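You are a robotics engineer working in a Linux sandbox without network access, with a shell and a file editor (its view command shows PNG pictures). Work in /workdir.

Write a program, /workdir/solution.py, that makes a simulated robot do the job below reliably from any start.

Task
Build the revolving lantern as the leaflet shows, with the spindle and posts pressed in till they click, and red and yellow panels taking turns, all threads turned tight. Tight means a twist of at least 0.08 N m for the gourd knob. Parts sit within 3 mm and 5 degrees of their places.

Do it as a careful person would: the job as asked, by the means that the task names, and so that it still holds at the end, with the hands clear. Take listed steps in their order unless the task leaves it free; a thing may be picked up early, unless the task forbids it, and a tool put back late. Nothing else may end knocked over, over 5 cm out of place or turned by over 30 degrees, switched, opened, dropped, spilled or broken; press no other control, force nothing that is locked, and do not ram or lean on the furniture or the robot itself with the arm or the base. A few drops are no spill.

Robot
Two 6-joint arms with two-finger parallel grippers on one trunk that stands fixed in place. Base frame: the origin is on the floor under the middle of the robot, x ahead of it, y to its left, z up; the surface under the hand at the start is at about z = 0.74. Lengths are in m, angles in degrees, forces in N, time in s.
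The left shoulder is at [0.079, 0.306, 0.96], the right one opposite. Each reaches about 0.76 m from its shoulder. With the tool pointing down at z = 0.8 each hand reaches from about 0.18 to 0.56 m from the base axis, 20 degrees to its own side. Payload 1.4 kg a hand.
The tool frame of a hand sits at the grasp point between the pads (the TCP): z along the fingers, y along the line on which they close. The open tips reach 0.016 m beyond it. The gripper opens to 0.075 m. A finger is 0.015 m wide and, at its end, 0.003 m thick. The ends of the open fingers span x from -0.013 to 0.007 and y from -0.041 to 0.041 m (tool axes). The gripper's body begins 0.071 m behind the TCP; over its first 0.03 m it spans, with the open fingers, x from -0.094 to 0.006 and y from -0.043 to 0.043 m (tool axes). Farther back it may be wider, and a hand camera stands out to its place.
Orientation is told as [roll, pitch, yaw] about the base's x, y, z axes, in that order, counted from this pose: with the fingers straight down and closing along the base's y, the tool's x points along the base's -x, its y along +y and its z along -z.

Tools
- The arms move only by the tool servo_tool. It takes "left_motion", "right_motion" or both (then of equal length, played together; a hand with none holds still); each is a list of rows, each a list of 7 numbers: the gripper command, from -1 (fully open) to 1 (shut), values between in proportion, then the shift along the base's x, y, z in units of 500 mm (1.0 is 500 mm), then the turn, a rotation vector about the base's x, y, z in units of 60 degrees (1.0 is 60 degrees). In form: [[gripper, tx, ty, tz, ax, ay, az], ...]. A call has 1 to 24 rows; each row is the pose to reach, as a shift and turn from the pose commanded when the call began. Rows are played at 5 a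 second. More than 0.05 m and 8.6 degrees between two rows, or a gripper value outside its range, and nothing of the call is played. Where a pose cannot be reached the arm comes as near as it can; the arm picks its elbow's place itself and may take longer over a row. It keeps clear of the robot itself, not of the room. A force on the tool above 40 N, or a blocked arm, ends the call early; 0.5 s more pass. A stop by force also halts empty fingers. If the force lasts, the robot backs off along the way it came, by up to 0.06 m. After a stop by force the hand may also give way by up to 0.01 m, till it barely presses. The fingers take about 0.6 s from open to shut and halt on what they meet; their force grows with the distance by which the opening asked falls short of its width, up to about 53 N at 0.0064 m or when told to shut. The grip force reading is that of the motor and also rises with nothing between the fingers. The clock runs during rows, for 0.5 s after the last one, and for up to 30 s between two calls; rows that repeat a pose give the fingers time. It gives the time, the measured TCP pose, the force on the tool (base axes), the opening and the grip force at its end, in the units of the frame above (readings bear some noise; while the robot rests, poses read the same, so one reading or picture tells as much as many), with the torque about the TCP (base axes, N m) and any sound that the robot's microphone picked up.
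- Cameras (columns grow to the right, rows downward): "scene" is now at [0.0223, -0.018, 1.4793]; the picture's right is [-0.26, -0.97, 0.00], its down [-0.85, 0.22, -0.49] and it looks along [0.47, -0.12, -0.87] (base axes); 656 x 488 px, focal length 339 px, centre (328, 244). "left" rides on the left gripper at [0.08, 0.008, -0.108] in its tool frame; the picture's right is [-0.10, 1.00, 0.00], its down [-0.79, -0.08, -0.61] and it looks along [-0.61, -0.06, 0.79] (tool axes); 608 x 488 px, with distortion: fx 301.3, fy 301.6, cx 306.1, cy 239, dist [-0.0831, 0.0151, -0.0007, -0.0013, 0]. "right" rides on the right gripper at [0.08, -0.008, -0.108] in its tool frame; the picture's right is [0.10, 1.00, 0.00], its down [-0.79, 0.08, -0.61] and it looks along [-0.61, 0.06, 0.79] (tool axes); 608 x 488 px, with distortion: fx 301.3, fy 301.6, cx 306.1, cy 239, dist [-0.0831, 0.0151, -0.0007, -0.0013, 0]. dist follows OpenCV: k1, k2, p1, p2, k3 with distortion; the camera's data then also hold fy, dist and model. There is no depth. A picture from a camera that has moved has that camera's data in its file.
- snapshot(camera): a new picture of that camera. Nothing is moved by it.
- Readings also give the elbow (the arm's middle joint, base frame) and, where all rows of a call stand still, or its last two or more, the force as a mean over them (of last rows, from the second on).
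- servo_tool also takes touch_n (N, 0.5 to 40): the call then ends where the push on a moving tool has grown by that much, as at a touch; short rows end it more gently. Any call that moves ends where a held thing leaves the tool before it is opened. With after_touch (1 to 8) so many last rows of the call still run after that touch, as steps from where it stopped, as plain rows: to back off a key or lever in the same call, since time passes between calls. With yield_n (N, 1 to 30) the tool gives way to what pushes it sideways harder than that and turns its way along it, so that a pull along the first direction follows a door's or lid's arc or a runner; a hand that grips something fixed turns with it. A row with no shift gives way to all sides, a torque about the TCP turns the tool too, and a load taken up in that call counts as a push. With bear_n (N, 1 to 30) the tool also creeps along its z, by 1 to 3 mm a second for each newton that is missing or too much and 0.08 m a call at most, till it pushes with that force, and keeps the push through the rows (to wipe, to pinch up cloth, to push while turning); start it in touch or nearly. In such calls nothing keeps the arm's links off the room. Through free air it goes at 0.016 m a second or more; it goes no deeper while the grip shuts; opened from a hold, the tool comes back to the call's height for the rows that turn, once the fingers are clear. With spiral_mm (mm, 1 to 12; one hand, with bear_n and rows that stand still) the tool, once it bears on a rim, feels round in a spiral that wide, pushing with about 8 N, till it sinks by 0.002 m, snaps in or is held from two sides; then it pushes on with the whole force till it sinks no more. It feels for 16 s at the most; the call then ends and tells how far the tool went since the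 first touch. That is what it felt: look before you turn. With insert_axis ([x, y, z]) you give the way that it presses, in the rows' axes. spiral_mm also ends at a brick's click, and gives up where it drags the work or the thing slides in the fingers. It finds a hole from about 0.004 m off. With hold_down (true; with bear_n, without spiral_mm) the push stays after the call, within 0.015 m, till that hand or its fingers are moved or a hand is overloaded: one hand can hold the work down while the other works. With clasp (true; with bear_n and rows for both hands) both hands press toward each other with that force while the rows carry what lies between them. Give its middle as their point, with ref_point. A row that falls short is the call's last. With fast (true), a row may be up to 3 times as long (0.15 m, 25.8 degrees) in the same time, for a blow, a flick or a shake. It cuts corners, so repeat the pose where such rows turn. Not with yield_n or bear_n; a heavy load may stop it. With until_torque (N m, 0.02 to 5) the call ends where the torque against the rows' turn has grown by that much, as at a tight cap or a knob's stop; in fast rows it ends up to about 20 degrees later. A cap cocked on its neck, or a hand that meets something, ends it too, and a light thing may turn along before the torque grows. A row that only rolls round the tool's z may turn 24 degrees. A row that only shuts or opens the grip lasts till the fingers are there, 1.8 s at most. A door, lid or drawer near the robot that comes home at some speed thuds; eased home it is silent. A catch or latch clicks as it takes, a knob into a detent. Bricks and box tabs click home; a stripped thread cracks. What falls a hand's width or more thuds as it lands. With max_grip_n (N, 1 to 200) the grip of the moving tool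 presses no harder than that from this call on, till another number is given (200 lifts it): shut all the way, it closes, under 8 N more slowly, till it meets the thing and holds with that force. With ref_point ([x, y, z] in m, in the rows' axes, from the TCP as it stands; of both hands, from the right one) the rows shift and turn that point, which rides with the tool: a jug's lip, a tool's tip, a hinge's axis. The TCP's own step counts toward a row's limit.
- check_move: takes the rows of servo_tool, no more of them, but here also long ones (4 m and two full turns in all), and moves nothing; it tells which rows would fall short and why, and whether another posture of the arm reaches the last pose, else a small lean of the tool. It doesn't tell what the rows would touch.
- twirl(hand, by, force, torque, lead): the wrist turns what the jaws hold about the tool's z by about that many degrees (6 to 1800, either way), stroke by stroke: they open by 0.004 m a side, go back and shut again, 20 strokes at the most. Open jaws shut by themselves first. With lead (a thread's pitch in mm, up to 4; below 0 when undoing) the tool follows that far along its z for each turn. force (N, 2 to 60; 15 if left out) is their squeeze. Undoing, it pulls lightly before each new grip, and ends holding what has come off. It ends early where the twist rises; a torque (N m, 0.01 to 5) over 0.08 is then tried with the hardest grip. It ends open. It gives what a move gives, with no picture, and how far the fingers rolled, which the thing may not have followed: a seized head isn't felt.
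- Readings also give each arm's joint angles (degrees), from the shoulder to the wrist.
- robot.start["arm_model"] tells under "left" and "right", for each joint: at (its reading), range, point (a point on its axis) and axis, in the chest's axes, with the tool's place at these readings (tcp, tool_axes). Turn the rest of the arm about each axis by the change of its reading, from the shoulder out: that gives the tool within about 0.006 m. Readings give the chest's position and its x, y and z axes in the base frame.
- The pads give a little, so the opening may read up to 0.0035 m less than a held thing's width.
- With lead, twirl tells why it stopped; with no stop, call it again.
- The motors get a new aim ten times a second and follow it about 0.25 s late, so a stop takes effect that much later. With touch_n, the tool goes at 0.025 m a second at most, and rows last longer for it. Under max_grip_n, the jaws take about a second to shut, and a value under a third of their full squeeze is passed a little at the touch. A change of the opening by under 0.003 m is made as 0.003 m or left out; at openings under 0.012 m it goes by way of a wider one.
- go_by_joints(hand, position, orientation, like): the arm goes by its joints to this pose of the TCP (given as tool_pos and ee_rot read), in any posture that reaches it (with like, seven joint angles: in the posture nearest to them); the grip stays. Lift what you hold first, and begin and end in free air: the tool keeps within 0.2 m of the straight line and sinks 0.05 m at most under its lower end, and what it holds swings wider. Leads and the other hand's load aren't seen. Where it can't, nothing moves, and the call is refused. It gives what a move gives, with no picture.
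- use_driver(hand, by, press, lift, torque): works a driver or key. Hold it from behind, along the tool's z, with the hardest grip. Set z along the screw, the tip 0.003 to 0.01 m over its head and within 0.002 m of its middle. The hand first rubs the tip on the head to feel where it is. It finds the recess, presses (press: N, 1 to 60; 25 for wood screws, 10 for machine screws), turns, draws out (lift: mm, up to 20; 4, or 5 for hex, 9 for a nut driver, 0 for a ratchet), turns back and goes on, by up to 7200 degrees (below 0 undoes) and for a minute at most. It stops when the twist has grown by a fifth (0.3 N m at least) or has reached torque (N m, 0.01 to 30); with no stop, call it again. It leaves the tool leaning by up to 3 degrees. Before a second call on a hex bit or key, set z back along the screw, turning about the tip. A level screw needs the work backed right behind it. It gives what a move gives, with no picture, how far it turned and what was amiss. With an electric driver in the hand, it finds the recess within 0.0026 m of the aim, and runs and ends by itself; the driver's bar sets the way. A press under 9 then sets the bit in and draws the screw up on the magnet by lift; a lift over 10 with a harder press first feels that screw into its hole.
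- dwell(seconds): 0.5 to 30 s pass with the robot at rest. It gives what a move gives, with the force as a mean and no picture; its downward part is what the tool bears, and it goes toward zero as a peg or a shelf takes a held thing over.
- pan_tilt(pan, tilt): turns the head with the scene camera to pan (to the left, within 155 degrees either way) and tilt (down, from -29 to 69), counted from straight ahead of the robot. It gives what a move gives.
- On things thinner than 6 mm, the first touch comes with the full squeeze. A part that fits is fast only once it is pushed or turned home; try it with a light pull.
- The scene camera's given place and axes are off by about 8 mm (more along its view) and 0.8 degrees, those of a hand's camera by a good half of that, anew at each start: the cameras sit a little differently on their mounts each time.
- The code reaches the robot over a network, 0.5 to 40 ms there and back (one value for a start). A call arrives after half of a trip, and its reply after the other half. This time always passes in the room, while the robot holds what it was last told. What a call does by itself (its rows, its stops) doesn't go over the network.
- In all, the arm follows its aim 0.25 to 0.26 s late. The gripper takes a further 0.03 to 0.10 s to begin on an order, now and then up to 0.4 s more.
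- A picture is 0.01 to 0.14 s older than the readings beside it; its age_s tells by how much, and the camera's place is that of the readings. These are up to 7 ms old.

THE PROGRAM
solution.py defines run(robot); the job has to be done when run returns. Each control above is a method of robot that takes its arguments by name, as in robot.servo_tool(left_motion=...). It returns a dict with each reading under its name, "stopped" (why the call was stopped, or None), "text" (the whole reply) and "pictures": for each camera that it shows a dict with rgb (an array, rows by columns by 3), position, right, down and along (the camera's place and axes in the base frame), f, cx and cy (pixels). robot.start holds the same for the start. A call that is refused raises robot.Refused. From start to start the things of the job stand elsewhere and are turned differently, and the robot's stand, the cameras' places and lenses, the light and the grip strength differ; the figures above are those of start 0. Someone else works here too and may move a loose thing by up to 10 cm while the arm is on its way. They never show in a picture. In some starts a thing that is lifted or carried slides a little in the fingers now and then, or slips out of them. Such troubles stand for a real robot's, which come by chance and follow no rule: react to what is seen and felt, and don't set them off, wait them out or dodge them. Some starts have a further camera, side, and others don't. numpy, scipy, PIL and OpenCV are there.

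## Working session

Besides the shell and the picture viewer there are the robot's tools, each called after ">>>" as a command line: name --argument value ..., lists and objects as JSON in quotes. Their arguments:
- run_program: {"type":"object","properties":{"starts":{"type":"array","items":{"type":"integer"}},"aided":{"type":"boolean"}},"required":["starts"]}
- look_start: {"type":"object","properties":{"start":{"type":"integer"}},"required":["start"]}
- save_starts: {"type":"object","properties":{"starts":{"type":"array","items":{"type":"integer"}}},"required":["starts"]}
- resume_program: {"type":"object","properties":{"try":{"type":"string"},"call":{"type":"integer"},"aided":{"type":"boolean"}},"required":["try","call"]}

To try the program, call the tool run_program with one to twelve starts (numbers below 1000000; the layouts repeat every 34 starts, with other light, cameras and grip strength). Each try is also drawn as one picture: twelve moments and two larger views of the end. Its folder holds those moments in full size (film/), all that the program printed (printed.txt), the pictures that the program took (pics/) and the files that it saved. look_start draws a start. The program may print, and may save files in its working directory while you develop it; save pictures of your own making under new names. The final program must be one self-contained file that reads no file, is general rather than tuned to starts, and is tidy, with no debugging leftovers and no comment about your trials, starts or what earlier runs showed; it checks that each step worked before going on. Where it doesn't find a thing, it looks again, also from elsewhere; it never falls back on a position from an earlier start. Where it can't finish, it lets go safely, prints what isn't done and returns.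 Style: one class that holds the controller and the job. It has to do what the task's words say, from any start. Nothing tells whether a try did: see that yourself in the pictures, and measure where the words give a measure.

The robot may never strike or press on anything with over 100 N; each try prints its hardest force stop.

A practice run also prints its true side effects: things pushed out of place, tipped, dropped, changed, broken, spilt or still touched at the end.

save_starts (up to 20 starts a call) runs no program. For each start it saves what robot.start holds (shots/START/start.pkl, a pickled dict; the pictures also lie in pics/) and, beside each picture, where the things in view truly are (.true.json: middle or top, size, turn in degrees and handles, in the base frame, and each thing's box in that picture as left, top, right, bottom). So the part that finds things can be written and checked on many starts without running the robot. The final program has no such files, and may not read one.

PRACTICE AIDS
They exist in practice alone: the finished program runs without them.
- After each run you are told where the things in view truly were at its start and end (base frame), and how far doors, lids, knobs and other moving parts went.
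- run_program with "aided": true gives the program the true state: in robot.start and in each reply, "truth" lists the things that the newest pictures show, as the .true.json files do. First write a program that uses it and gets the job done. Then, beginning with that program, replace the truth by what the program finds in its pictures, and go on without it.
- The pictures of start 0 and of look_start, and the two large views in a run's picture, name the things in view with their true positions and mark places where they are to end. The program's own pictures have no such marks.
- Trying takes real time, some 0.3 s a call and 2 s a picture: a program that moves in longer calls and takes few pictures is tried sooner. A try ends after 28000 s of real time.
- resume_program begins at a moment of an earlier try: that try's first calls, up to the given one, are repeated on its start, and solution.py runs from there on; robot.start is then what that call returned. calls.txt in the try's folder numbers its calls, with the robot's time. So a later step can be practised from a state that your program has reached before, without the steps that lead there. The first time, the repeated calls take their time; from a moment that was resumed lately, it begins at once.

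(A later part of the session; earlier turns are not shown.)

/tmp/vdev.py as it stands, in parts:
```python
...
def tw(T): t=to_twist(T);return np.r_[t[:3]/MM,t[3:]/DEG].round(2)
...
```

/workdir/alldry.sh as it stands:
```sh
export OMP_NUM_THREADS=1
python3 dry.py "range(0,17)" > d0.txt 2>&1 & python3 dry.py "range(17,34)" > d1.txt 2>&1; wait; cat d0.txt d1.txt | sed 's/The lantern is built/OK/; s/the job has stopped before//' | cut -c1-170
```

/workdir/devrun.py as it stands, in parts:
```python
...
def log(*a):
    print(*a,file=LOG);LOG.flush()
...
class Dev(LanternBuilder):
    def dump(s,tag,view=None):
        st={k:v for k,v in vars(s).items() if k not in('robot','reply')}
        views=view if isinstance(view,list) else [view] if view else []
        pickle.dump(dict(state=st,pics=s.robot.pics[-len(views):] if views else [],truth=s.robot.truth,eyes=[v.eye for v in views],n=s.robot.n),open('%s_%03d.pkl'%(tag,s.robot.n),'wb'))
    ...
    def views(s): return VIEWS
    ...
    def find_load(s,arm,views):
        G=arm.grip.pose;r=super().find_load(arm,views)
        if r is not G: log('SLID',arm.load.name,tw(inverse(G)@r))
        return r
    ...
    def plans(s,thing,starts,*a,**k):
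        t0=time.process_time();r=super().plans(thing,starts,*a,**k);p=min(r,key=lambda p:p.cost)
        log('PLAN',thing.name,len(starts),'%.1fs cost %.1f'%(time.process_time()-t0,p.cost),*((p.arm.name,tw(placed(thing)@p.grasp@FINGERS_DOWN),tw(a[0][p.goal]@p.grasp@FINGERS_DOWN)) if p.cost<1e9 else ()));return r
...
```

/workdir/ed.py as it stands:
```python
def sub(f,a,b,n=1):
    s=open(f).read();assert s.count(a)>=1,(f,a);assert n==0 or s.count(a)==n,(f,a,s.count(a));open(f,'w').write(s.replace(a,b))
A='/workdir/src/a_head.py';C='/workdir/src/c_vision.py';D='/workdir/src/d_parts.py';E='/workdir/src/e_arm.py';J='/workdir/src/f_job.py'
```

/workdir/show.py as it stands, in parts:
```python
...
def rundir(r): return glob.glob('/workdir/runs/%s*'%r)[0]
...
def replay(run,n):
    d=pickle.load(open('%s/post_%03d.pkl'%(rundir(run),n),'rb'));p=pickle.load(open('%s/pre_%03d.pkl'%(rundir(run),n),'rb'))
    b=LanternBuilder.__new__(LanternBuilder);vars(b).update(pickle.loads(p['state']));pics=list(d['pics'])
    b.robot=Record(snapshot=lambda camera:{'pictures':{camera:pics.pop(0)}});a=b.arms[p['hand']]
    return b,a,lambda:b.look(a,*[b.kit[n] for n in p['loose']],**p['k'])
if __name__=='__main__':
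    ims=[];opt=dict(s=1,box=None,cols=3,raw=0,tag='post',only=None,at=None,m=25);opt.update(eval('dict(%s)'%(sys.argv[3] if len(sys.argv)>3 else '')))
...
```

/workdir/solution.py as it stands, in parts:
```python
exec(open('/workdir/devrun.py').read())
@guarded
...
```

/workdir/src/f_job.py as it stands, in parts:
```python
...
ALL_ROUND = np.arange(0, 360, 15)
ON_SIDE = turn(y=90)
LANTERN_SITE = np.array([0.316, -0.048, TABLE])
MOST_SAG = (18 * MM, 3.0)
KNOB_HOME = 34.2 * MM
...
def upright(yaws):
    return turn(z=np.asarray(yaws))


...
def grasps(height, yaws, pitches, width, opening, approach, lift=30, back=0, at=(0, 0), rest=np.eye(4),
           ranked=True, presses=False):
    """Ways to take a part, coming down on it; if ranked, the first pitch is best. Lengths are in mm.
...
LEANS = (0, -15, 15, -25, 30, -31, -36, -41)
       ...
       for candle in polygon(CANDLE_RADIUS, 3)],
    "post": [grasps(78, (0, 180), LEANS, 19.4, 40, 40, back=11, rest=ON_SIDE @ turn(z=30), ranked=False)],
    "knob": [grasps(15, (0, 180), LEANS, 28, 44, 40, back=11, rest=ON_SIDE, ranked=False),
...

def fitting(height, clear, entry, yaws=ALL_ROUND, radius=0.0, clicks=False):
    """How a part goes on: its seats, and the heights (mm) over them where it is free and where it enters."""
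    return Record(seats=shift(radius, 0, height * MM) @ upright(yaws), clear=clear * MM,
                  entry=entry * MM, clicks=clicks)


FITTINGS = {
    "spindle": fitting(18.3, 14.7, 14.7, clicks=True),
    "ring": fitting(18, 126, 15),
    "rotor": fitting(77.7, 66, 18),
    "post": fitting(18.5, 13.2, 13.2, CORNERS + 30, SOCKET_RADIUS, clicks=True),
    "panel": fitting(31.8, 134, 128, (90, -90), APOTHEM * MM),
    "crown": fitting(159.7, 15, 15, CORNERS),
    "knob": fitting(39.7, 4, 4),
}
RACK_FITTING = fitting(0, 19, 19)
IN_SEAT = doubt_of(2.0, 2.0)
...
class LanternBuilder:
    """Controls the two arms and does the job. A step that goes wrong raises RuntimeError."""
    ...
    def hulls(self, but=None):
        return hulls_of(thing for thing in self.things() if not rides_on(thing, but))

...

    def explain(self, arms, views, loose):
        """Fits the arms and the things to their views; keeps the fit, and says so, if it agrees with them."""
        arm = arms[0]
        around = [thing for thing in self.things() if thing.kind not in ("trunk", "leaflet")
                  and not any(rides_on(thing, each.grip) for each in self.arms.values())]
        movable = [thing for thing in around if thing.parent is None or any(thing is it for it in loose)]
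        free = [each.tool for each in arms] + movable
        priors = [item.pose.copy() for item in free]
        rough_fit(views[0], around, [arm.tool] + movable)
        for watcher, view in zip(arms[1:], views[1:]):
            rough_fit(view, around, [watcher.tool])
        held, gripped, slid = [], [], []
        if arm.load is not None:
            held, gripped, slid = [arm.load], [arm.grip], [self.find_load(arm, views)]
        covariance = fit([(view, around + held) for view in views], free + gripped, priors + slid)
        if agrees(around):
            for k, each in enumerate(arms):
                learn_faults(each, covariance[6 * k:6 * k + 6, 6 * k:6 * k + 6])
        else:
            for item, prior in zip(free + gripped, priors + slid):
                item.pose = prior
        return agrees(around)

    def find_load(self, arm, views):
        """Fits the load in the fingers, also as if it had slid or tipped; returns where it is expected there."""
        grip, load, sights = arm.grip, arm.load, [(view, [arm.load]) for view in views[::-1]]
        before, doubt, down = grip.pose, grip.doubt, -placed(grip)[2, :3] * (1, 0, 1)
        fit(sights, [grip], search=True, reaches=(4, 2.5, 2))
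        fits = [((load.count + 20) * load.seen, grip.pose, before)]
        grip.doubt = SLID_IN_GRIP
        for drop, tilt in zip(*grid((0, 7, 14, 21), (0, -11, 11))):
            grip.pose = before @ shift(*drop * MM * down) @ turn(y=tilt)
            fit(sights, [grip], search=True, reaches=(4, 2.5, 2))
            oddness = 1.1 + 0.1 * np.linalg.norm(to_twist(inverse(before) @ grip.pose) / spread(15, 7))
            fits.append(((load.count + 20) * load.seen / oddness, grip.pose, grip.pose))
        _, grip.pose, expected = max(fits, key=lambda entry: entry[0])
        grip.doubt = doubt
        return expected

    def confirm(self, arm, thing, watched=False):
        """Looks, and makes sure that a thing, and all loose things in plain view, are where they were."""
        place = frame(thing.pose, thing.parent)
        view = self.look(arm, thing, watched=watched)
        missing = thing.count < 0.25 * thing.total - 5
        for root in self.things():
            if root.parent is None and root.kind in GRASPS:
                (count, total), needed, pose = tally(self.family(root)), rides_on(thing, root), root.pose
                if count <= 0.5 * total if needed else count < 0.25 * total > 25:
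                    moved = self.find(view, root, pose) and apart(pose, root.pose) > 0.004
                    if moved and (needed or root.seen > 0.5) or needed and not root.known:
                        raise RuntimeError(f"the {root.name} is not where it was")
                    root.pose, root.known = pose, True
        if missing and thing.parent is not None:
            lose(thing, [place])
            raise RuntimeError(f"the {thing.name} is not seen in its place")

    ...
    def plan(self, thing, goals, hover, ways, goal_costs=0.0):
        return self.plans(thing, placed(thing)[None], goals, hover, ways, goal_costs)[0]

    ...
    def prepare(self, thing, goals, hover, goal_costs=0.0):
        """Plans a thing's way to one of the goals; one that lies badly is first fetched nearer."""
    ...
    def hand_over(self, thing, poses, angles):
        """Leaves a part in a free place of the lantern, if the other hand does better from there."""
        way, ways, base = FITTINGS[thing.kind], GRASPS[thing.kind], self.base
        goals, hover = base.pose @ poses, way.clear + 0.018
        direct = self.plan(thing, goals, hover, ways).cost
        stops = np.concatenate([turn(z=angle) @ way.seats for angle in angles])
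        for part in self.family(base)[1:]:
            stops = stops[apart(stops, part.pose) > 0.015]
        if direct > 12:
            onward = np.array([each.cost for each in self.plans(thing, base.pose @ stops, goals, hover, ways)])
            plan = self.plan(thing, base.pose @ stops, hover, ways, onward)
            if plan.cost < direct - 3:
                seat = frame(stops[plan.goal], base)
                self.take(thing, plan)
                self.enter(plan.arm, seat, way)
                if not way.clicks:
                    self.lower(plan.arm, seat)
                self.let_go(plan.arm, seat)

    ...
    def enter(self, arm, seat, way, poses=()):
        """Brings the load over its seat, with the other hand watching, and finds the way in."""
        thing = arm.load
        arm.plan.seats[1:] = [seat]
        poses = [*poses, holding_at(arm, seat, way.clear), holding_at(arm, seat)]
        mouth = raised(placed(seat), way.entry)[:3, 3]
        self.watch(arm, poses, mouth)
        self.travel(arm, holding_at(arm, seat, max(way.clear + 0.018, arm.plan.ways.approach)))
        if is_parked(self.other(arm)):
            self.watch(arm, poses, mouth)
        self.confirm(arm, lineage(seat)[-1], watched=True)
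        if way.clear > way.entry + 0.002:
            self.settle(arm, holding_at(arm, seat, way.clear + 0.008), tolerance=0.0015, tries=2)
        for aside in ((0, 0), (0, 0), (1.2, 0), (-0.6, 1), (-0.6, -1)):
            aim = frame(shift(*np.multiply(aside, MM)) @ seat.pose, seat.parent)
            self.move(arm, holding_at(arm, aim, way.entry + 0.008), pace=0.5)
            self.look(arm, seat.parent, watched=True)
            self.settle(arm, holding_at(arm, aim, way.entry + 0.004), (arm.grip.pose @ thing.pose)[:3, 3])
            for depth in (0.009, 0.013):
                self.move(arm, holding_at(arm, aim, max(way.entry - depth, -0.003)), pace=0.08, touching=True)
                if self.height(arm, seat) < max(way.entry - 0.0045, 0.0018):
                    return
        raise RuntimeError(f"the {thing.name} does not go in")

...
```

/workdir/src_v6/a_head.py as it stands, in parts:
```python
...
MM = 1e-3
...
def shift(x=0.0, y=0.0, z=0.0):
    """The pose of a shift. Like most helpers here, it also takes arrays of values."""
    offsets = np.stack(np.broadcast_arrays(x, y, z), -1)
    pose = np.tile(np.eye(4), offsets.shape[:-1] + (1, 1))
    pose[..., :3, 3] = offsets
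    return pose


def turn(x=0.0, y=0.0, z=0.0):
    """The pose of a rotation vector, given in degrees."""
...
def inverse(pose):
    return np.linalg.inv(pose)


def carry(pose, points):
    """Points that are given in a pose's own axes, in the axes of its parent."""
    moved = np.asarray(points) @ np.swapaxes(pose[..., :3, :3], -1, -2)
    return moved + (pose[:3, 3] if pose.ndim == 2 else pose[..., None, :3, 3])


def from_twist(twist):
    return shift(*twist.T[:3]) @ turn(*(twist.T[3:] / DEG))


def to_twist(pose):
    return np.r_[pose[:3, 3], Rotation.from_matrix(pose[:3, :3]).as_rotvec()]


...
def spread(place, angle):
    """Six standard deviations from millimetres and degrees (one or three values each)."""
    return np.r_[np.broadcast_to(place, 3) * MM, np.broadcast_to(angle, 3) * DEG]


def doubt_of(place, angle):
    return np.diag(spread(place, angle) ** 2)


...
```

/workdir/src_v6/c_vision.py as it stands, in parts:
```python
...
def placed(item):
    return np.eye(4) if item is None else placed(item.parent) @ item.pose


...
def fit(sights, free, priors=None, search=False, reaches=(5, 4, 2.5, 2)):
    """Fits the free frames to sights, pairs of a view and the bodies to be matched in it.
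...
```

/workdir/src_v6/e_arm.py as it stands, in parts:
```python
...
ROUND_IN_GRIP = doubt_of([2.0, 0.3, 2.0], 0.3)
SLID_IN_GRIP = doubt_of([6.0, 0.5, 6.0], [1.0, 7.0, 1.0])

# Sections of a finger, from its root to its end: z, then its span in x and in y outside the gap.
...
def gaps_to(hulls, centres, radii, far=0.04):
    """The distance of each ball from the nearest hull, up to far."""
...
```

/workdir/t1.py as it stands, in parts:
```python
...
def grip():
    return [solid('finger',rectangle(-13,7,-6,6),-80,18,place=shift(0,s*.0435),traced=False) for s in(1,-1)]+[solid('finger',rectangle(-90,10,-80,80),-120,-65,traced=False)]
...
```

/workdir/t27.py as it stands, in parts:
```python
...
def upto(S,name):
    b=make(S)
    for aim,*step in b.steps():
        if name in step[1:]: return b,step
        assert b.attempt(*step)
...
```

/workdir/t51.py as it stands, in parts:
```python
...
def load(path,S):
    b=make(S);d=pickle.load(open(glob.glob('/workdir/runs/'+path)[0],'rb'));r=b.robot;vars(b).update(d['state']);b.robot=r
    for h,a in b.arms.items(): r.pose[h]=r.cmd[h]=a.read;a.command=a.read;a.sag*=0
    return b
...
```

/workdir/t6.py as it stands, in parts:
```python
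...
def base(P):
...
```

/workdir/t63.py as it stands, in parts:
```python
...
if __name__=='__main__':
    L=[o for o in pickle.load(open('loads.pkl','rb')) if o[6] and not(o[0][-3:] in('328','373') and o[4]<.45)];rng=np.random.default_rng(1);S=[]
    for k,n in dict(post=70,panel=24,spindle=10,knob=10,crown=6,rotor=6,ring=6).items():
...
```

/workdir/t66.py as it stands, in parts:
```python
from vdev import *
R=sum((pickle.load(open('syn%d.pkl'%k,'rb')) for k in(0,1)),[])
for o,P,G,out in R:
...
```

```bash
cd /workdir; python3 - <<'E'
from ed import *
sub(J,'''def fitting(height, clear, entry, yaws=ALL_ROUND, radius=0.0, clicks=False):
    """How a part goes on: its seats, and the heights (mm) over them where it is free and where it enters."""
    return Record(seats=shift(radius, 0, height * MM) @ upright(yaws), clear=clear * MM,
                  entry=entry * MM, clicks=clicks)''','''def fitting(height, hover, clear, entry, yaws=ALL_ROUND, radius=0.0, clicks=False):
    """How a part goes on: its seats, and the heights (mm) over them where it arrives, is free and enters."""
    return Record(seats=shift(radius, 0, height * MM) @ upright(yaws), hover=hover * MM,
                  clear=clear * MM, entry=entry * MM, clicks=clicks)''')
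for a,b in [('fitting(18.3, 14.7','fitting(18.3, 42, 14.7'),('fitting(18, 126','fitting(18, 146, 126'),('fitting(77.7, 66','fitting(77.7, 88, 66'),('fitting(18.5, 13.2','fitting(18.5, 50, 13.2'),
 ('fitting(31.8, 134','fitting(31.8, 152, 134'),('fitting(159.7, 15','fitting(159.7, 42, 15'),('fitting(39.7, 4','fitting(39.7, 22, 4'),('fitting(0, 19','fitting(0, 45, 19')]: sub(J,a,b)
sub(J,'max(way.clear + 0.018, arm.plan.ways.approach)','way.hover')
sub(J,'way.clear + 0.018','way.hover',0)
E
grep -n "hover" src/f_job.py | cut -c1-150; grep -B16 -A8 "LOOK #518" runs/031_start367/log.txt | cut -c1-200
```

```text
87:def fitting(height, hover, clear, entry, yaws=ALL_ROUND, radius=0.0, clicks=False):
89:    return Record(seats=shift(radius, 0, height * MM) @ upright(yaws), hover=hover * MM,
592:    def plans(self, thing, starts, goals, hover, ways, goal_costs=0.0):
595:        rise, hover = np.maximum([self.lift_for(thing, starts[0], ways), hover], ways.approach)
601:            places = self.reach_costs(arm, goals, ways.poses[usable], ways, hover, hulls, ways.presses).T
610:    def plan(self, thing, goals, hover, ways, goal_costs=0.0):
611:        return self.plans(thing, placed(thing)[None], goals, hover, ways, goal_costs)[0]
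628:    def prepare(self, thing, goals, hover, goal_costs=0.0):
633:        plan = self.plan(thing, goals, hover, ways, goal_costs)
637:            onward = np.array([each.cost for each in self.plans(thing, spots, goals, hover, ways, goal_costs)])
642:                plan = self.plan(thing, goals, hover, ways, goal_costs)
721:        goals, hover = base.pose @ poses, way.hover
722:        direct = self.plan(thing, goals, hover, ways).cost
727:            onward = np.array([each.cost for each in self.plans(thing, base.pose @ stops, goals, hover, ways)])
728:            plan = self.plan(thing, base.pose @ stops, hover, ways, onward)
737:    def fetch(self, thing, parent, poses, hover):
743:                costs = self.reach_costs(arm, goals, hold, ways, hover, self.hulls(thing), ways.presses)
748:        plan = self.prepare(thing, goals, hover)
759:        self.travel(arm, holding_at(arm, seat, way.hover))
855:            arm, seat = self.fetch(thing, self.base, poses, way.hover)
875:                                     way.hover, GRASPS["panel"]).cost for angle in CORNERS + 30]
913:            arm, seat = self.fetch(knob, crown, way.seats, way.hover)
released panel 4 [-0.03 -0.05 -0.14  0.18 -0.06  0.25] seen 0.70
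=== MARK panel 4 call 503 t 484.1
PLAN crown 1 0.0s cost 1.5 left [306.85 231.83 766.79  -6.15 -19.37 -34.89] [317.01 -47.2  926.89 -13.43 -17.04 -76.06]
  #504 t486.5  l 7rows g56 d[ -18.8  167.6 -173.1] r[13.2 20.   2.9] -> [303.9 231.4 811. ] F[-0.2, -0.7, -0.1] M[0.03, 0.02, 0.03] w56.5  {'stops so far': 1}
LOOK #505 left 0.25s tool[-0.47 -0.08  0.07 -0.01 -0.08  0.04]  all 0.85 base:0.70/247(0.9) crown:0.86/1173(1.6) postrack:0.99/234(2.1)
  #506 t487.5  l 1rows g56 d[-0.  3. -8.] r[-0.1 -0.1  0.2] -> [303.7 235.5 801.3] F[0.0, 0.4, 2.2] M[0.07, 0.07, 0.02] w56.5  {'stops so far': 1}
  #507 t488.4  l 2rows g56 d[  0.9  -0.3 -36.1] r[-0.1 -0.4  0.2] -> [305.2 235.4 764. ] F[-1.5, -0.1, 2.0] M[0.04, 0.03, 0.01] w56.5  {'stops so far': 1}
LOOK #508 left 0.24s tool[-0.07 -0.31 -0.55  0.1  -0.03  0.  ]  all 0.79 base:0.67/206(1.7) crown:0.77/1411(0.5) postrack:0.97/210(1.4)
  #509 t489.4  l 1rows g56 d[-0.2  0.5 -2.6] r[ 0.3 -0.4  0.2] -> [305.5 235.8 760.8] F[-1.6, 1.3, 1.3] M[0.01, 0.02, -0.03] w56.5  {'stops so far': 1}
  #510 t490.8  l 1rows g0 d[0. 0. 0.] r[0. 0. 0.] -> [305.9 236.3 760.9] F[-0.3, 0.7, 1.5] M[-0.04, 0.03, 0.05] w28.6  {'stops so far': 1}
  #511 t491.9  l 3rows g0 d[ 0.6  0.8 29.9] r[0. 0. 0.] -> [301.5 237.  789.5] F[1.2, -0.1, -1.1] M[-0.01, -0.03, -0.03] w28.6  {'stops so far': 1}
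  #512 t494.1  r 8rows g75 d[-182.3  -31.4  194.3] r[10.9 -9.4  0.4] -> [ 179.2 -141.7 1118.4] F[0.1, 0.4, -1.0] M[0.01, -0.04, -0.02] w75.1  {'stops so far': 1}
  #513 t497.7  l 15rows g0 d[  23.2 -271.8  167.1] r[  0.1  -1.7 -41.1] -> [329.6 -35.5 954.8] F[1.1, 0.0, -0.1] M[0.02, 0.01, 0.0] w28.4  {'stops so far': 1}
SLID crown [ 3.57 -0.49  5.44 -1.6   1.06 -3.02]
LOOK #515 left 0.65s tool[ 0.27  0.2   0.42 -0.02 -0.1  -0.01] grip[ 3.46 -0.28  4.76 -1.44  1.42 -3.48] all 0.67 base:0.18/22(1.8) crown:0.71/1988(6.6) postrack:0.81/32(0.9) panelrack:0.87/15(0.7)
  #516 t499.2  l 2rows g0 d[-3.1 -0.1 -3.2] r[-2.   0.8 -4.2] -> [325.8 -34.3 949. ] F[-4.5, 3.6, -3.3] M[-0.03, -0.04, 0.05] w28.4  {'stops so far': 1}
LOOK #518 left 0.65s tool[-0.12 -0.43  0.03  0.01  0.05  0.03] grip[-0.05  0.03  0.02  0.04 -0.01  0.01] all 0.65 base:0.15/26(0.6) crown:0.71/1995(0.4) postrack:0.89/36(0.7)
  #519 t500.8  l 1rows g0 d[-0.2 -0.4 -1.2] r[-0.6  0.4  0.5] -> [324.7 -34.5 948. ] F[-3.9, 4.8, -3.6] M[-0.01, -0.03, -0.02] w28.4  {'stops so far': 1}
  #520 t501.5  l 1rows g0 d[ 0.5 -0.3  0.4] r[-0.1  0.2  0.2] -> [325.6 -34.  948.4] F[-0.6, 0.0, -2.0] M[-0.01, -0.03, 0.01] w28.4  {'stops so far': 1}
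  #521 t502.2  l 1rows g0 d[-0.2 -0.7  0.1] r[-0.1  0.2  0.1] -> [325.6 -34.  948.5] F[0.2, -0.1, -1.6] M[-0.03, -0.02, -0.03] w28.4  {'stops so far': 1}
  #522 t502.9  l 1rows g0 d[-0.2 -0.7  0. ] r[-0.1  0.2  0.1] -> [325.9 -35.5 950. ] F[-2.2, 1.6, -2.1] M[0.01, 0.0, 0.02] w28.4  {'stops so far': 1}
  #523 t504.2  l 4rows g0 d[ -0.5   0.4 -14.2] r[ 0.2  0.1 -0.1] -> [325.2 -35.7 940.3] F[1.5, -2.6, 1.0] M[0.04, 0.01, -0.01] w28.4  {'stops so far': 1}
rel crown [ 0.18 -0.96 10.79 -0.32 -0.08 -0.05] seen 0.71
  #524 t505.1  l 2rows g0 d[-0. -0. -4.] r[-0. -0. -0.] -> [325.5 -35.1 936.7] F[-0.3, -0.6, -0.8] M[0.1, 0.03, -0.02] w28.4  {'stops so far': 1}
rel crown [ 0.3  -0.19  7.17 -0.23 -0.03  0.06] seen 0.71
```

```bash
cd /workdir; python3 - <<'E'
from ed import *
sub(J,'MOST_SAG = (18 * MM, 3.0)','MOST_SAG = (18 * MM, 4.5)')
sub(J,'''        goals, hover = base.pose @ poses, way.hover
        direct = self.plan(thing, goals, hover, ways).cost''','''        goals = base.pose @ poses
        direct = self.plan(thing, goals, way.hover, ways).cost''')
sub(J,'self.plans(thing, base.pose @ stops, goals, hover, ways)','self.plans(thing, base.pose @ stops, goals, way.hover, ways)')
sub(J,'self.plan(thing, base.pose @ stops, hover, ways, onward)','self.plan(thing, base.pose @ stops, way.hover, ways, onward)')
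sub('devrun.py',"if r is not G: log('SLID',arm.load.name,tw(inverse(G)@r))","if r is not G: log('SLID',arm.load.name,tw(inverse(G)@r))")
E
F=3 bash alldry.sh | grep -v "^[0-9]* OK"; cat > t74.py <<'E'
"""new find_load on all recorded first looks: which are taken as slid?"""
from show import *
cv2.setNumThreads(1)
L=[o for o in pickle.load(open('loads.pkl','rb')) if o[2] in('post','spindle') and o[6] or o[6] and hash(o[1])%4==0]
for o in L[int(sys.argv[1])::2]:
    b,a,go=replay(o[0],o[1]);G=a.grip.pose.copy();P=a.load.pose
    G2=pickle.load(open('%s/post_%03d.pkl'%(rundir(o[0]),o[1]),'rb'))['state']['arms'][a.name].grip.pose
    go();e=tw(inverse(G2@P)@a.grip.pose@P)
    if np.linalg.norm(e[:3])>3: print(o[:2],o[3],o[4],'now %.2f'%a.load.seen,'tip vs old',e,'vs grasp',tw(inverse(G@P)@a.grip.pose@P)[:3],flush=True)
print(len(L))
E
export OMP_NUM_THREADS=1 OPENBLAS_NUM_THREADS=1; time (python3 t74.py 0 > o0.txt & python3 t74.py 1 > o1.txt; wait); sort o0.txt o1.txt | cut -c1-170
```

```text
('024_start205', 320) post 6 0.47 now 0.48 tip vs old [ 16.59   0.74 -25.71   0.11  -1.25   0.08] vs grasp [ 15.48   1.64 -24.79]
('024_start228', 249) post 5 0.53 now 0.70 tip vs old [ 1.57 -2.94 -5.66 -2.05 -1.07  0.04] vs grasp [-0.9   1.33 -6.24]
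('025_start261', 112) ring 0.45 now 0.53 tip vs old [-0.99 -1.13 -4.47 -4.44  4.04 -0.  ] vs grasp [-0.77 -1.17 -7.24]
('025_start261', 212) post 2 0.56 now 0.72 tip vs old [ 0.01 -0.21 -7.7  -0.1   0.03  0.09] vs grasp [-0.23  0.22 -8.96]
('025_start261', 328) post 6 0.48 now 0.56 tip vs old [  2.59   0.12 -16.03   0.11  -1.55  -0.07] vs grasp [  1.38   0.28 -18.93]
('025_start264', 255) post 4 0.64 now 0.56 tip vs old [-0.45  2.59 -2.49  0.94  0.07  0.1 ] vs grasp [-0.26  4.95 -2.17]
('027_start317', 240) post 5 0.54 now 0.70 tip vs old [ 1.12 -2.42 -4.98 -1.6  -0.73 -0.03] vs grasp [-1.01  1.73 -6.06]
('027_start322', 258) post 5 0.58 now 0.55 tip vs old [-4.81  8.33 -3.85  4.33  2.47 -0.1 ] vs grasp [-4.87  8.37 -8.49]
('027_start324', 193) post 3 0.65 now 0.78 tip vs old [-0.01  0.16 -4.74  0.11 -0.01  0.  ] vs grasp [ 1.94 -2.41 -7.65]
('031_start367', 122) post 1 0.6 now 0.73 tip vs old [  0.41  -0.25 -17.07  -0.24  -0.42   0.06] vs grasp [  1.97  -1.61 -16.85]
('031_start373', 236) post 5 0.49 now 0.53 tip vs old [  4.08  -6.47 -18.45  -3.75  -2.36   0.04] vs grasp [  5.13  -4.14 -18.01]
351
351
real	2m57.065s
user	5m48.802s
sys	0m1.065s
```

```bash
cd /workdir; cat > t75.py <<'E'
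"""full replay with synthetic slides; variants of explain/find_load"""
from show import *
cv2.setNumThreads(1)
def make_fl(hyps,cap=True,keep_tilt=True):
    def find_load(self,arm,views):
        grip,load,sights=arm.grip,arm.load,[(view,[arm.load]) for view in views[::-1]]
        before,doubt,down=grip.pose,grip.doubt,-placed(grip)[2,:3]*(1,0,1)
        fit(sights,[grip],search=True,reaches=(4,2.5,2));T0=load.total
        m=lambda:(load.seen*(min(load.total,T0) if cap else load.total)+20)*load.seen
        fits=[(m(),grip.pose,before)]
        for drop,tilt,grip.doubt in hyps:
            grip.pose=before@shift(*drop*MM*down)@turn(y=tilt)
            fit(sights,[grip],search=True,reaches=(4,2.5,2));t=to_twist(inverse(before)@grip.pose)
            odd=1.1+0.1*np.linalg.norm(t/spread(15,7 if keep_tilt else 5))
            fits.append((m()/odd,grip.pose,before@from_twist(t*(1,0,1,0,keep_tilt or tilt!=0,0))))
        _,grip.pose,expected=max(fits,key=lambda e:e[0]);grip.doubt=doubt
        return expected
    return find_load
src=open('src/f_job.py').read()
import textwrap
ex=textwrap.dedent(src[src.index('    def explain('):src.index('    def find_load(')])
ns={};exec(ex,globals(),ns);ex0=ns['explain']
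exec(ex.replace("        held, gripped, slid = [arm.load]","        fit([(view, around) for view in views], free, priors, reaches=(4, 2.5))\n        held, gripped, slid = [arm.load]"),globals(),ns);ex1=ns['explain']
N=doubt_of([3,.4,3],[.5,2,.5]);W=doubt_of([5,.5,5],[1,5,1])
HE=[(d,t,SLID_IN_GRIP) for d in(0,7,14,21) for t in(0,-11,11)]
HN=[(d,0,N) for d in(0,5,10,15,20,25)]+[(d,t,W) for d in(0,9,18) for t in(-9,9)]
V=dict(now=(ex0,make_fl(HE,False)),cap=(ex0,make_fl(HE)),ref=(ex1,make_fl(HE)),nar=(ex1,make_fl(HN,True,False)))
if __name__=='__main__':
    bad={('205',320),('228',249),('261',212),('261',328),('264',255),('317',240),('322',258),('324',193),('367',122),('373',236)}
    L=[o for o in pickle.load(open('loads.pkl','rb')) if o[6] and o[2]=='post' and not(o[0][-3:] in('328','373') and o[4]<.45)];rng=np.random.default_rng(2)
    S=[o for o in L if (o[0][-3:],o[1]) in bad]+[L[i] for i in rng.permutation(len(L))[:60] if (L[i][0][-3:],L[i][1]) not in bad]
    k0=int(sys.argv[1]);res=[]
    for i,o in list(enumerate(S))[k0::2]:
        rng=np.random.default_rng(i);out=[];real=(o[0][-3:],o[1]) in bad
        for drop,r in [(0,0)] if real else [(rng.uniform(4,21),0),(rng.uniform(0,18),rng.uniform(-13,13))]:
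            d={}
            for n,(LanternBuilder.explain,LanternBuilder.find_load) in V.items():
                b,a,go=replay(o[0],o[1]);P=a.load.pose;G=a.grip.pose.copy();down=-placed(a.grip)[2,:3]*(1,0,1)*MM
                a.grip.pose=G@inverse(shift(*drop*down)@turn(y=r));t0=time.process_time();go()
                G2=pickle.load(open('%s/post_%03d.pkl'%(rundir(o[0]),o[1]),'rb'))['state']['arms'][a.name].grip.pose
                d[n]=tw(inverse((G if real else G2)@P)@a.grip.pose@P),a.load.seen,time.process_time()-t0
            out.append(((drop,r),d))
        res.append((o,real,out));pickle.dump(res,open('syn%d.pkl'%k0,'wb'))
E
cat > t76.py <<'E'
from vdev import *
R=sum((pickle.load(open('syn%d.pkl'%k,'rb')) for k in(0,1)),[]);T={}
for o,real,out in R:
    if real: print(o[0][-3:],o[3],' | '.join('%s %s %.2f'%(n,r[0][:3].round(),r[1]) for n,r in out[0][1].items()));continue
    for j,(_,d) in enumerate(out):
        for n,r in d.items(): T.setdefault((o[3][-1] in '56',j),{}).setdefault(n,[]).append((np.hypot(*r[0][:2]),abs(r[0][2]),r[2]))
for k in sorted(T): print(k,' | '.join('%s lat>2:%d >5:%d z>3:%d >6:%d %.1fs'%(n,(e[:,0]>2).sum(),(e[:,0]>5).sum(),(e[:,1]>3).sum(),(e[:,1]>6).sum(),e[:,2].mean()) for n,e in T[k].items() for e in [np.array(e)]),len(T[k][n]))
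E
export OMP_NUM_THREADS=1 OPENBLAS_NUM_THREADS=1; time (python3 t75.py 0 & python3 t75.py 1; wait); python3 t76.py
```

```text
205 post 6 now [ 18.   1. -24.] 0.48 | cap [ 18.   1. -24.] 0.48 | ref [-1.  1.  1.] 0.46 | nar [-1.  1.  1.] 0.46
261 post 2 now [-0.  0. -9.] 0.71 | cap [-0.  0. -9.] 0.71 | ref [-0.  0. -9.] 0.77 | nar [-0.  0. -9.] 0.73
264 post 4 now [-0.  4. -2.] 0.53 | cap [-0.  4. -2.] 0.53 | ref [0. 2. 0.] 0.63 | nar [0. 3. 0.] 0.62
322 post 5 now [-5.  8. -9.] 0.54 | cap [-5.  8. -9.] 0.54 | ref [ 0. -1. -7.] 0.69 | nar [ 0. -1. -7.] 0.70
367 post 1 now [  2.  -1. -17.] 0.74 | cap [  2.  -1. -17.] 0.74 | ref [  2.  -1. -19.] 0.70 | nar [  2.  -1. -17.] 0.76
228 post 5 now [-1.  1. -6.] 0.67 | cap [-1.  1. -6.] 0.67 | ref [  0.  -1. -11.] 0.53 | nar [-1.  1. -7.] 0.65
261 post 6 now [  1.   0. -19.] 0.58 | cap [  1.   0. -19.] 0.58 | ref [  1.   0. -19.] 0.60 | nar [  1.   0. -19.] 0.58
317 post 5 now [-1.  2. -6.] 0.69 | cap [-1.  2. -6.] 0.69 | ref [-1.  2. -6.] 0.66 | nar [-1.  2. -6.] 0.71
324 post 3 now [ 2. -2. -8.] 0.78 | cap [ 2. -2. -8.] 0.78 | ref [ 2. -2. -8.] 0.79 | nar [ 2. -2. -8.] 0.81
373 post 5 now [  5.  -6. -18.] 0.51 | cap [  5.  -6. -18.] 0.51 | ref [ -2.   8. -20.] 0.60 | nar [  2.   2. -19.] 0.77
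(False, 0) now lat>2:0 >5:0 z>3:0 >6:0 1.0s | cap lat>2:0 >5:0 z>3:0 >6:0 1.0s | ref lat>2:0 >5:0 z>3:0 >6:0 1.1s | nar lat>2:0 >5:0 z>3:0 >6:0 1.1s 38
(False, 1) now lat>2:2 >5:1 z>3:2 >6:2 1.0s | cap lat>2:2 >5:1 z>3:2 >6:2 1.0s | ref lat>2:1 >5:1 z>3:1 >6:1 1.1s | nar lat>2:0 >5:0 z>3:0 >6:0 1.1s 38
(True, 0) now lat>2:2 >5:0 z>3:3 >6:1 1.1s | cap lat>2:2 >5:0 z>3:3 >6:1 1.1s | ref lat>2:2 >5:1 z>3:2 >6:1 1.2s | nar lat>2:0 >5:0 z>3:1 >6:1 1.2s 18
(True, 1) now lat>2:2 >5:2 z>3:2 >6:2 1.1s | cap lat>2:2 >5:2 z>3:2 >6:2 1.1s | ref lat>2:2 >5:2 z>3:3 >6:1 1.2s | nar lat>2:6 >5:5 z>3:2 >6:1 1.2s 18
real	4m33.514s
user	8m54.778s
sys	0m3.579s
```

```bash
cd /workdir; python3 - <<'E'
from ed import *
s=open(J).read()
a=s.index('    def find_load(self');b=s.index('    def confirm(self')
s=s[:a]+'''    def find_load(self, arm, views):
        """Fits the load in the fingers, also as if it had slid or tipped; returns where it is expected there."""
        grip, load, sights = arm.grip, arm.load, [(view, [arm.load]) for view in views[::-1]]
        before, doubt, down = grip.pose, grip.doubt, -placed(grip)[2, :3] * (1, 0, 1)
        fit(sights, [grip], search=True, reaches=(4, 2.5, 2))
        in_view, fits = load.total, [((load.count + 20) * load.seen, grip.pose, before)]
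        for drop, tilt, grip.doubt in SLIDES:
            grip.pose = before @ shift(*drop * MM * down) @ turn(y=tilt)
            fit(sights, [grip], search=True, reaches=(4, 2.5, 2))
            slide = to_twist(inverse(before) @ grip.pose)
            merit = (min(load.count, load.seen * in_view) + 20) * load.seen
            fits.append((merit / (1.1 + 0.1 * np.linalg.norm(slide / spread(15, 5))), grip.pose,
                         before @ from_twist(slide * (1, 0, 1, 0, tilt != 0, 0))))
        _, grip.pose, expected = max(fits, key=lambda entry: entry[0])
        grip.doubt = doubt
        return expected

'''+s[b:]
open(J,'w').write(s)
sub(J,'''            held, gripped, slid = [arm.load]''','''            fit([(view, around) for view in views], free, priors, reaches=(4, 2.5))
            held, gripped, slid = [arm.load]''')
sub(E,'''SLID_IN_GRIP = doubt_of([6.0, 0.5, 6.0], [1.0, 7.0, 1.0])
''','''
# How a load may have moved in the fingers: its drop (mm) and its tilt, with the doubt that is left.
SLIDES = ([(drop, 0, doubt_of([3, 0.4, 3], [0.5, 2, 0.5])) for drop in range(0, 26, 5)]
          + [(drop, tilt, doubt_of([5, 0.5, 5], [1, 5, 1])) for drop in (0, 9, 18) for tilt in (-9, 9)])
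''')
sub('t74.py',"if o[2] in('post','spindle') and o[6] or o[6] and hash(o[1])%4==0","if o[6] and (o[2]!='panel' or o[1]%2)")
sub('t74.py',"np.linalg.norm(e[:3])>3","np.linalg.norm(e[:3])>2.5 or np.linalg.norm(e[3:5])>2.5")
E
export OMP_NUM_THREADS=1 OPENBLAS_NUM_THREADS=1; time (python3 t74.py 0 > o0.txt & python3 t74.py 1 > o1.txt; wait); sort o0.txt o1.txt | cut -c1-170
```

```text
('024_start216', 271) post 6 0.48 now 0.56 tip vs old [ 3.05  0.07 -5.22  0.04 -1.89 -0.09] vs grasp [ 0.68 -0.62 -2.25]
('024_start228', 249) post 5 0.53 now 0.65 tip vs old [ 1.74 -3.37 -6.3  -1.82 -0.94 -0.  ] vs grasp [-0.74  0.92 -6.89]
('025_start241', 256) post 6 0.44 now 0.45 tip vs old [ 1.41 -0.03 -2.45 -0.04 -0.91  0.01] vs grasp [ 0.79  0.6  -1.49]
('025_start261', 112) ring 0.45 now 0.53 tip vs old [-0.51 -0.3  -6.48 -2.18  2.13 -0.02] vs grasp [-0.22 -0.27 -9.2 ]
('025_start261', 212) post 2 0.56 now 0.73 tip vs old [-0.05 -0.08 -7.34 -0.04  0.06  0.  ] vs grasp [-0.29  0.35 -8.6 ]
('025_start261', 328) post 6 0.48 now 0.58 tip vs old [  2.37  -0.02 -15.84  -0.    -1.28   0.01] vs grasp [  1.16   0.15 -18.74]
('025_start264', 288) post 5 0.51 now 0.46 tip vs old [-2.09  3.93 -2.22  1.6   0.91 -0.01] vs grasp [-2.26  5.67 -1.59]
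('027_start317', 148) post 2 0.68 now 0.70 tip vs old [ 0.46 -1.09 -2.55 -0.05 -0.06 -0.12] vs grasp [ 0.08  0.18 -0.87]
('027_start317', 240) post 5 0.54 now 0.71 tip vs old [ 1.24 -2.54 -5.24 -1.47 -0.71  0.  ] vs grasp [-0.9   1.62 -6.33]
('027_start324', 193) post 3 0.65 now 0.81 tip vs old [-0.04  0.13 -4.73  0.1   0.02 -0.01] vs grasp [ 1.91 -2.44 -7.64]
('031_start367', 122) post 1 0.6 now 0.76 tip vs old [  0.24  -0.11 -16.92  -0.15  -0.38   0.  ] vs grasp [  1.81  -1.47 -16.71]
('031_start373', 236) post 5 0.49 now 0.77 tip vs old [  0.85  -0.71 -19.11  -0.39  -0.51   0.03] vs grasp [  1.9    1.62 -18.64]
503
503
real	5m17.755s
user	10m20.953s
sys	0m1.788s
```

```bash
cd /workdir; cat t51.py | head -30; cat t27.py | head -40
```

```text
from t27 import *
def load(path,S):
    b=make(S);d=pickle.load(open(glob.glob('/workdir/runs/'+path)[0],'rb'));r=b.robot;vars(b).update(d['state']);b.robot=r
    for h,a in b.arms.items(): r.pose[h]=r.cmd[h]=a.read;a.command=a.read;a.sag*=0
    return b
if __name__=='__main__':
    b=load('027_start331/mark_trouble_477.pkl',25);t=b.kit['knob'];print(tw(t.pose),t.pose[:3,2],LAY[25]['knob'][0][:3,2:].T,tw(b.kit['leaflet'].pose),tw(b.kit['panel rack'].pose))
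    for w in [RIGHTING['knob']]+FETCHING['knob']:
        print('ways');why(b,b.arms['right'],placed(t),w,.04,t)
    print([(S,(LAY[S]['knob'][0][:2,3]*1000).round().tolist(),round(np.arctan2(*LAY[S]['knob'][0][1::-1,2])/DEG)) for S in range(34)])
from dry import *
def upto(S,name):
    b=make(S)
    for aim,*step in b.steps():
        if name in step[1:]: return b,step
        assert b.attempt(*step)
def why(b,arm,pose,ways,height,thing):
    hulls=b.hulls(thing);T=pose@ways.poses
    J=np.array([joints_for(arm,raised(T,r)) for r in(0,height/3,height)])
    m=joint_margin(J).min(0)
    for k in np.flatnonzero(m>-5):
        rooms={t.name:min(clearance(arm,j[k][None],hulls_of([t]),ways.opening)[0] for j in J) for t in b.things() if t is not thing}
        n=min(rooms,key=rooms.get);w=np.minimum(J[:,k]-JOINT_LOW,JOINT_HIGH-J[:,k]).min(0)
        print('  ',arm.name,k,tw(T[k]@FINGERS_DOWN)[:3].round(),'yaw %.0f'%heading(T[k]@FINGERS_DOWN),'margin %.0f (j%d)'%(m[k],w.argmin()),'room %.1f'%(rooms[n]*1000),n)
if __name__=='__main__':
  for S in(26,30):
    b=make(S);b.survey();b.place_base()
    for k in range(6): t=b.kit['post %d'%(k+1)];t.parent=b.base;t.pose=turn(z=60*k)@FITTINGS['post'].seats[0]
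    t=b.kit['panel 1'];print(S,'pick')
    for a in b.arms.values(): why(b,a,placed(t),GRASPS['panel'],.04,t)
    print('place')
    for a in b.arms.values(): why(b,a,placed(b.base)@turn(z=30)@FITTINGS['panel'].seats[0],GRASPS['panel'],.152,t)
```

```bash
cd /workdir; cat > t77.py <<'E'
from t27 import *
b,step=upto(33,'post 5');t=b.kit['post 5'];way=FITTINGS['post'];goals=b.base.pose@turn(z=step[2])@way.seats
rng=np.random.default_rng(0);H=b.hulls(t);res=[]
class Done(Exception): pass
def rel(*a): raise Done
b.relocate=rel
mk=lambda h:grasps(h,(0,180),LEANS,19.4,40,40,back=11,rest=ON_SIDE@turn(z=30),ranked=False)
while len(res)<60:
    P=shift(rng.uniform(.2,.58),rng.uniform(-.3,.4),TABLE)@SEARCH['post'][1][rng.integers(24)]
    gap=gaps_to(H,carry(P,t.skin),0).min()
    if gap<0: continue
    t.parent,t.pose=None,P;r=[]
    for hs in((78,),(78,35,121)):
        FETCHING['post']=[mk(h) for h in hs]
        try: b.prepare(t,goals,way.hover);r.append(1)
        except Done: r.append(2)
        except RuntimeError: r.append(0)
    res.append(r)
    if 0 in r: print(r,carry(P,[0,0,.078]).round(2),'gap %.0f'%(gap*1000),'dir',P[:2,2].round(1))
print([np.bincount(c) for c in np.array(res).T])
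E
OMP_NUM_THREADS=1 F=3 python3 t77.py
```

```text
[0, 0] [0.47 0.07 0.75] gap 5 dir [0.7 0.7]
[0, 0] [ 0.46 -0.16  0.75] gap 6 dir [-0. -1.]
[0, 0] [0.21 0.23 0.75] gap 4 dir [-0.3 -1. ]
[0, 2] [ 0.56 -0.04  0.75] gap 4 dir [-0.7 -0.7]
[0, 0] [0.47 0.36 0.75] gap 15 dir [-0. -1.]
[0, 2] [ 0.42 -0.21  0.75] gap 22 dir [0. 1.]
[0, 0] [ 0.58 -0.05  0.75] gap 25 dir [ 0.3 -1. ]
[0, 2] [ 0.32 -0.18  0.75] gap 0 dir [ 1.  -0.3]
[0, 0] [ 0.56 -0.16  0.75] gap 0 dir [0. 1.]
[0, 0] [ 0.21 -0.19  0.75] gap 22 dir [-1.  0.]
[0, 0] [0.21 0.11 0.75] gap 12 dir [-0.9  0.5]
[0, 0] [ 0.51 -0.03  0.75] gap 5 dir [1.  0.3]
[0, 0] [ 0.58 -0.11  0.75] gap 9 dir [-0.5  0.9]
[array([13,  4, 43]), array([10,  4, 46])]
```

```bash
cd /workdir; python3 - <<'E'
from ed import *
sub(J,'''    "post": [grasps(78, (0, 180), LEANS, 19.4, 40, 40, back=11, rest=ON_SIDE @ turn(z=30), ranked=False)],''','''    "post": [grasps(height, (0, 180), LEANS, 19.4, 40, 40, back=11, rest=ON_SIDE @ turn(z=30), ranked=False)
             for height in (78, 35, 121)],''')
E
cat solution.py; F=2 bash alldry.sh | grep -v "^[0-9]* OK"
```

```text
exec(open('/workdir/devrun.py').read())
@guarded
def run(robot): Dev.make(robot).build()
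```

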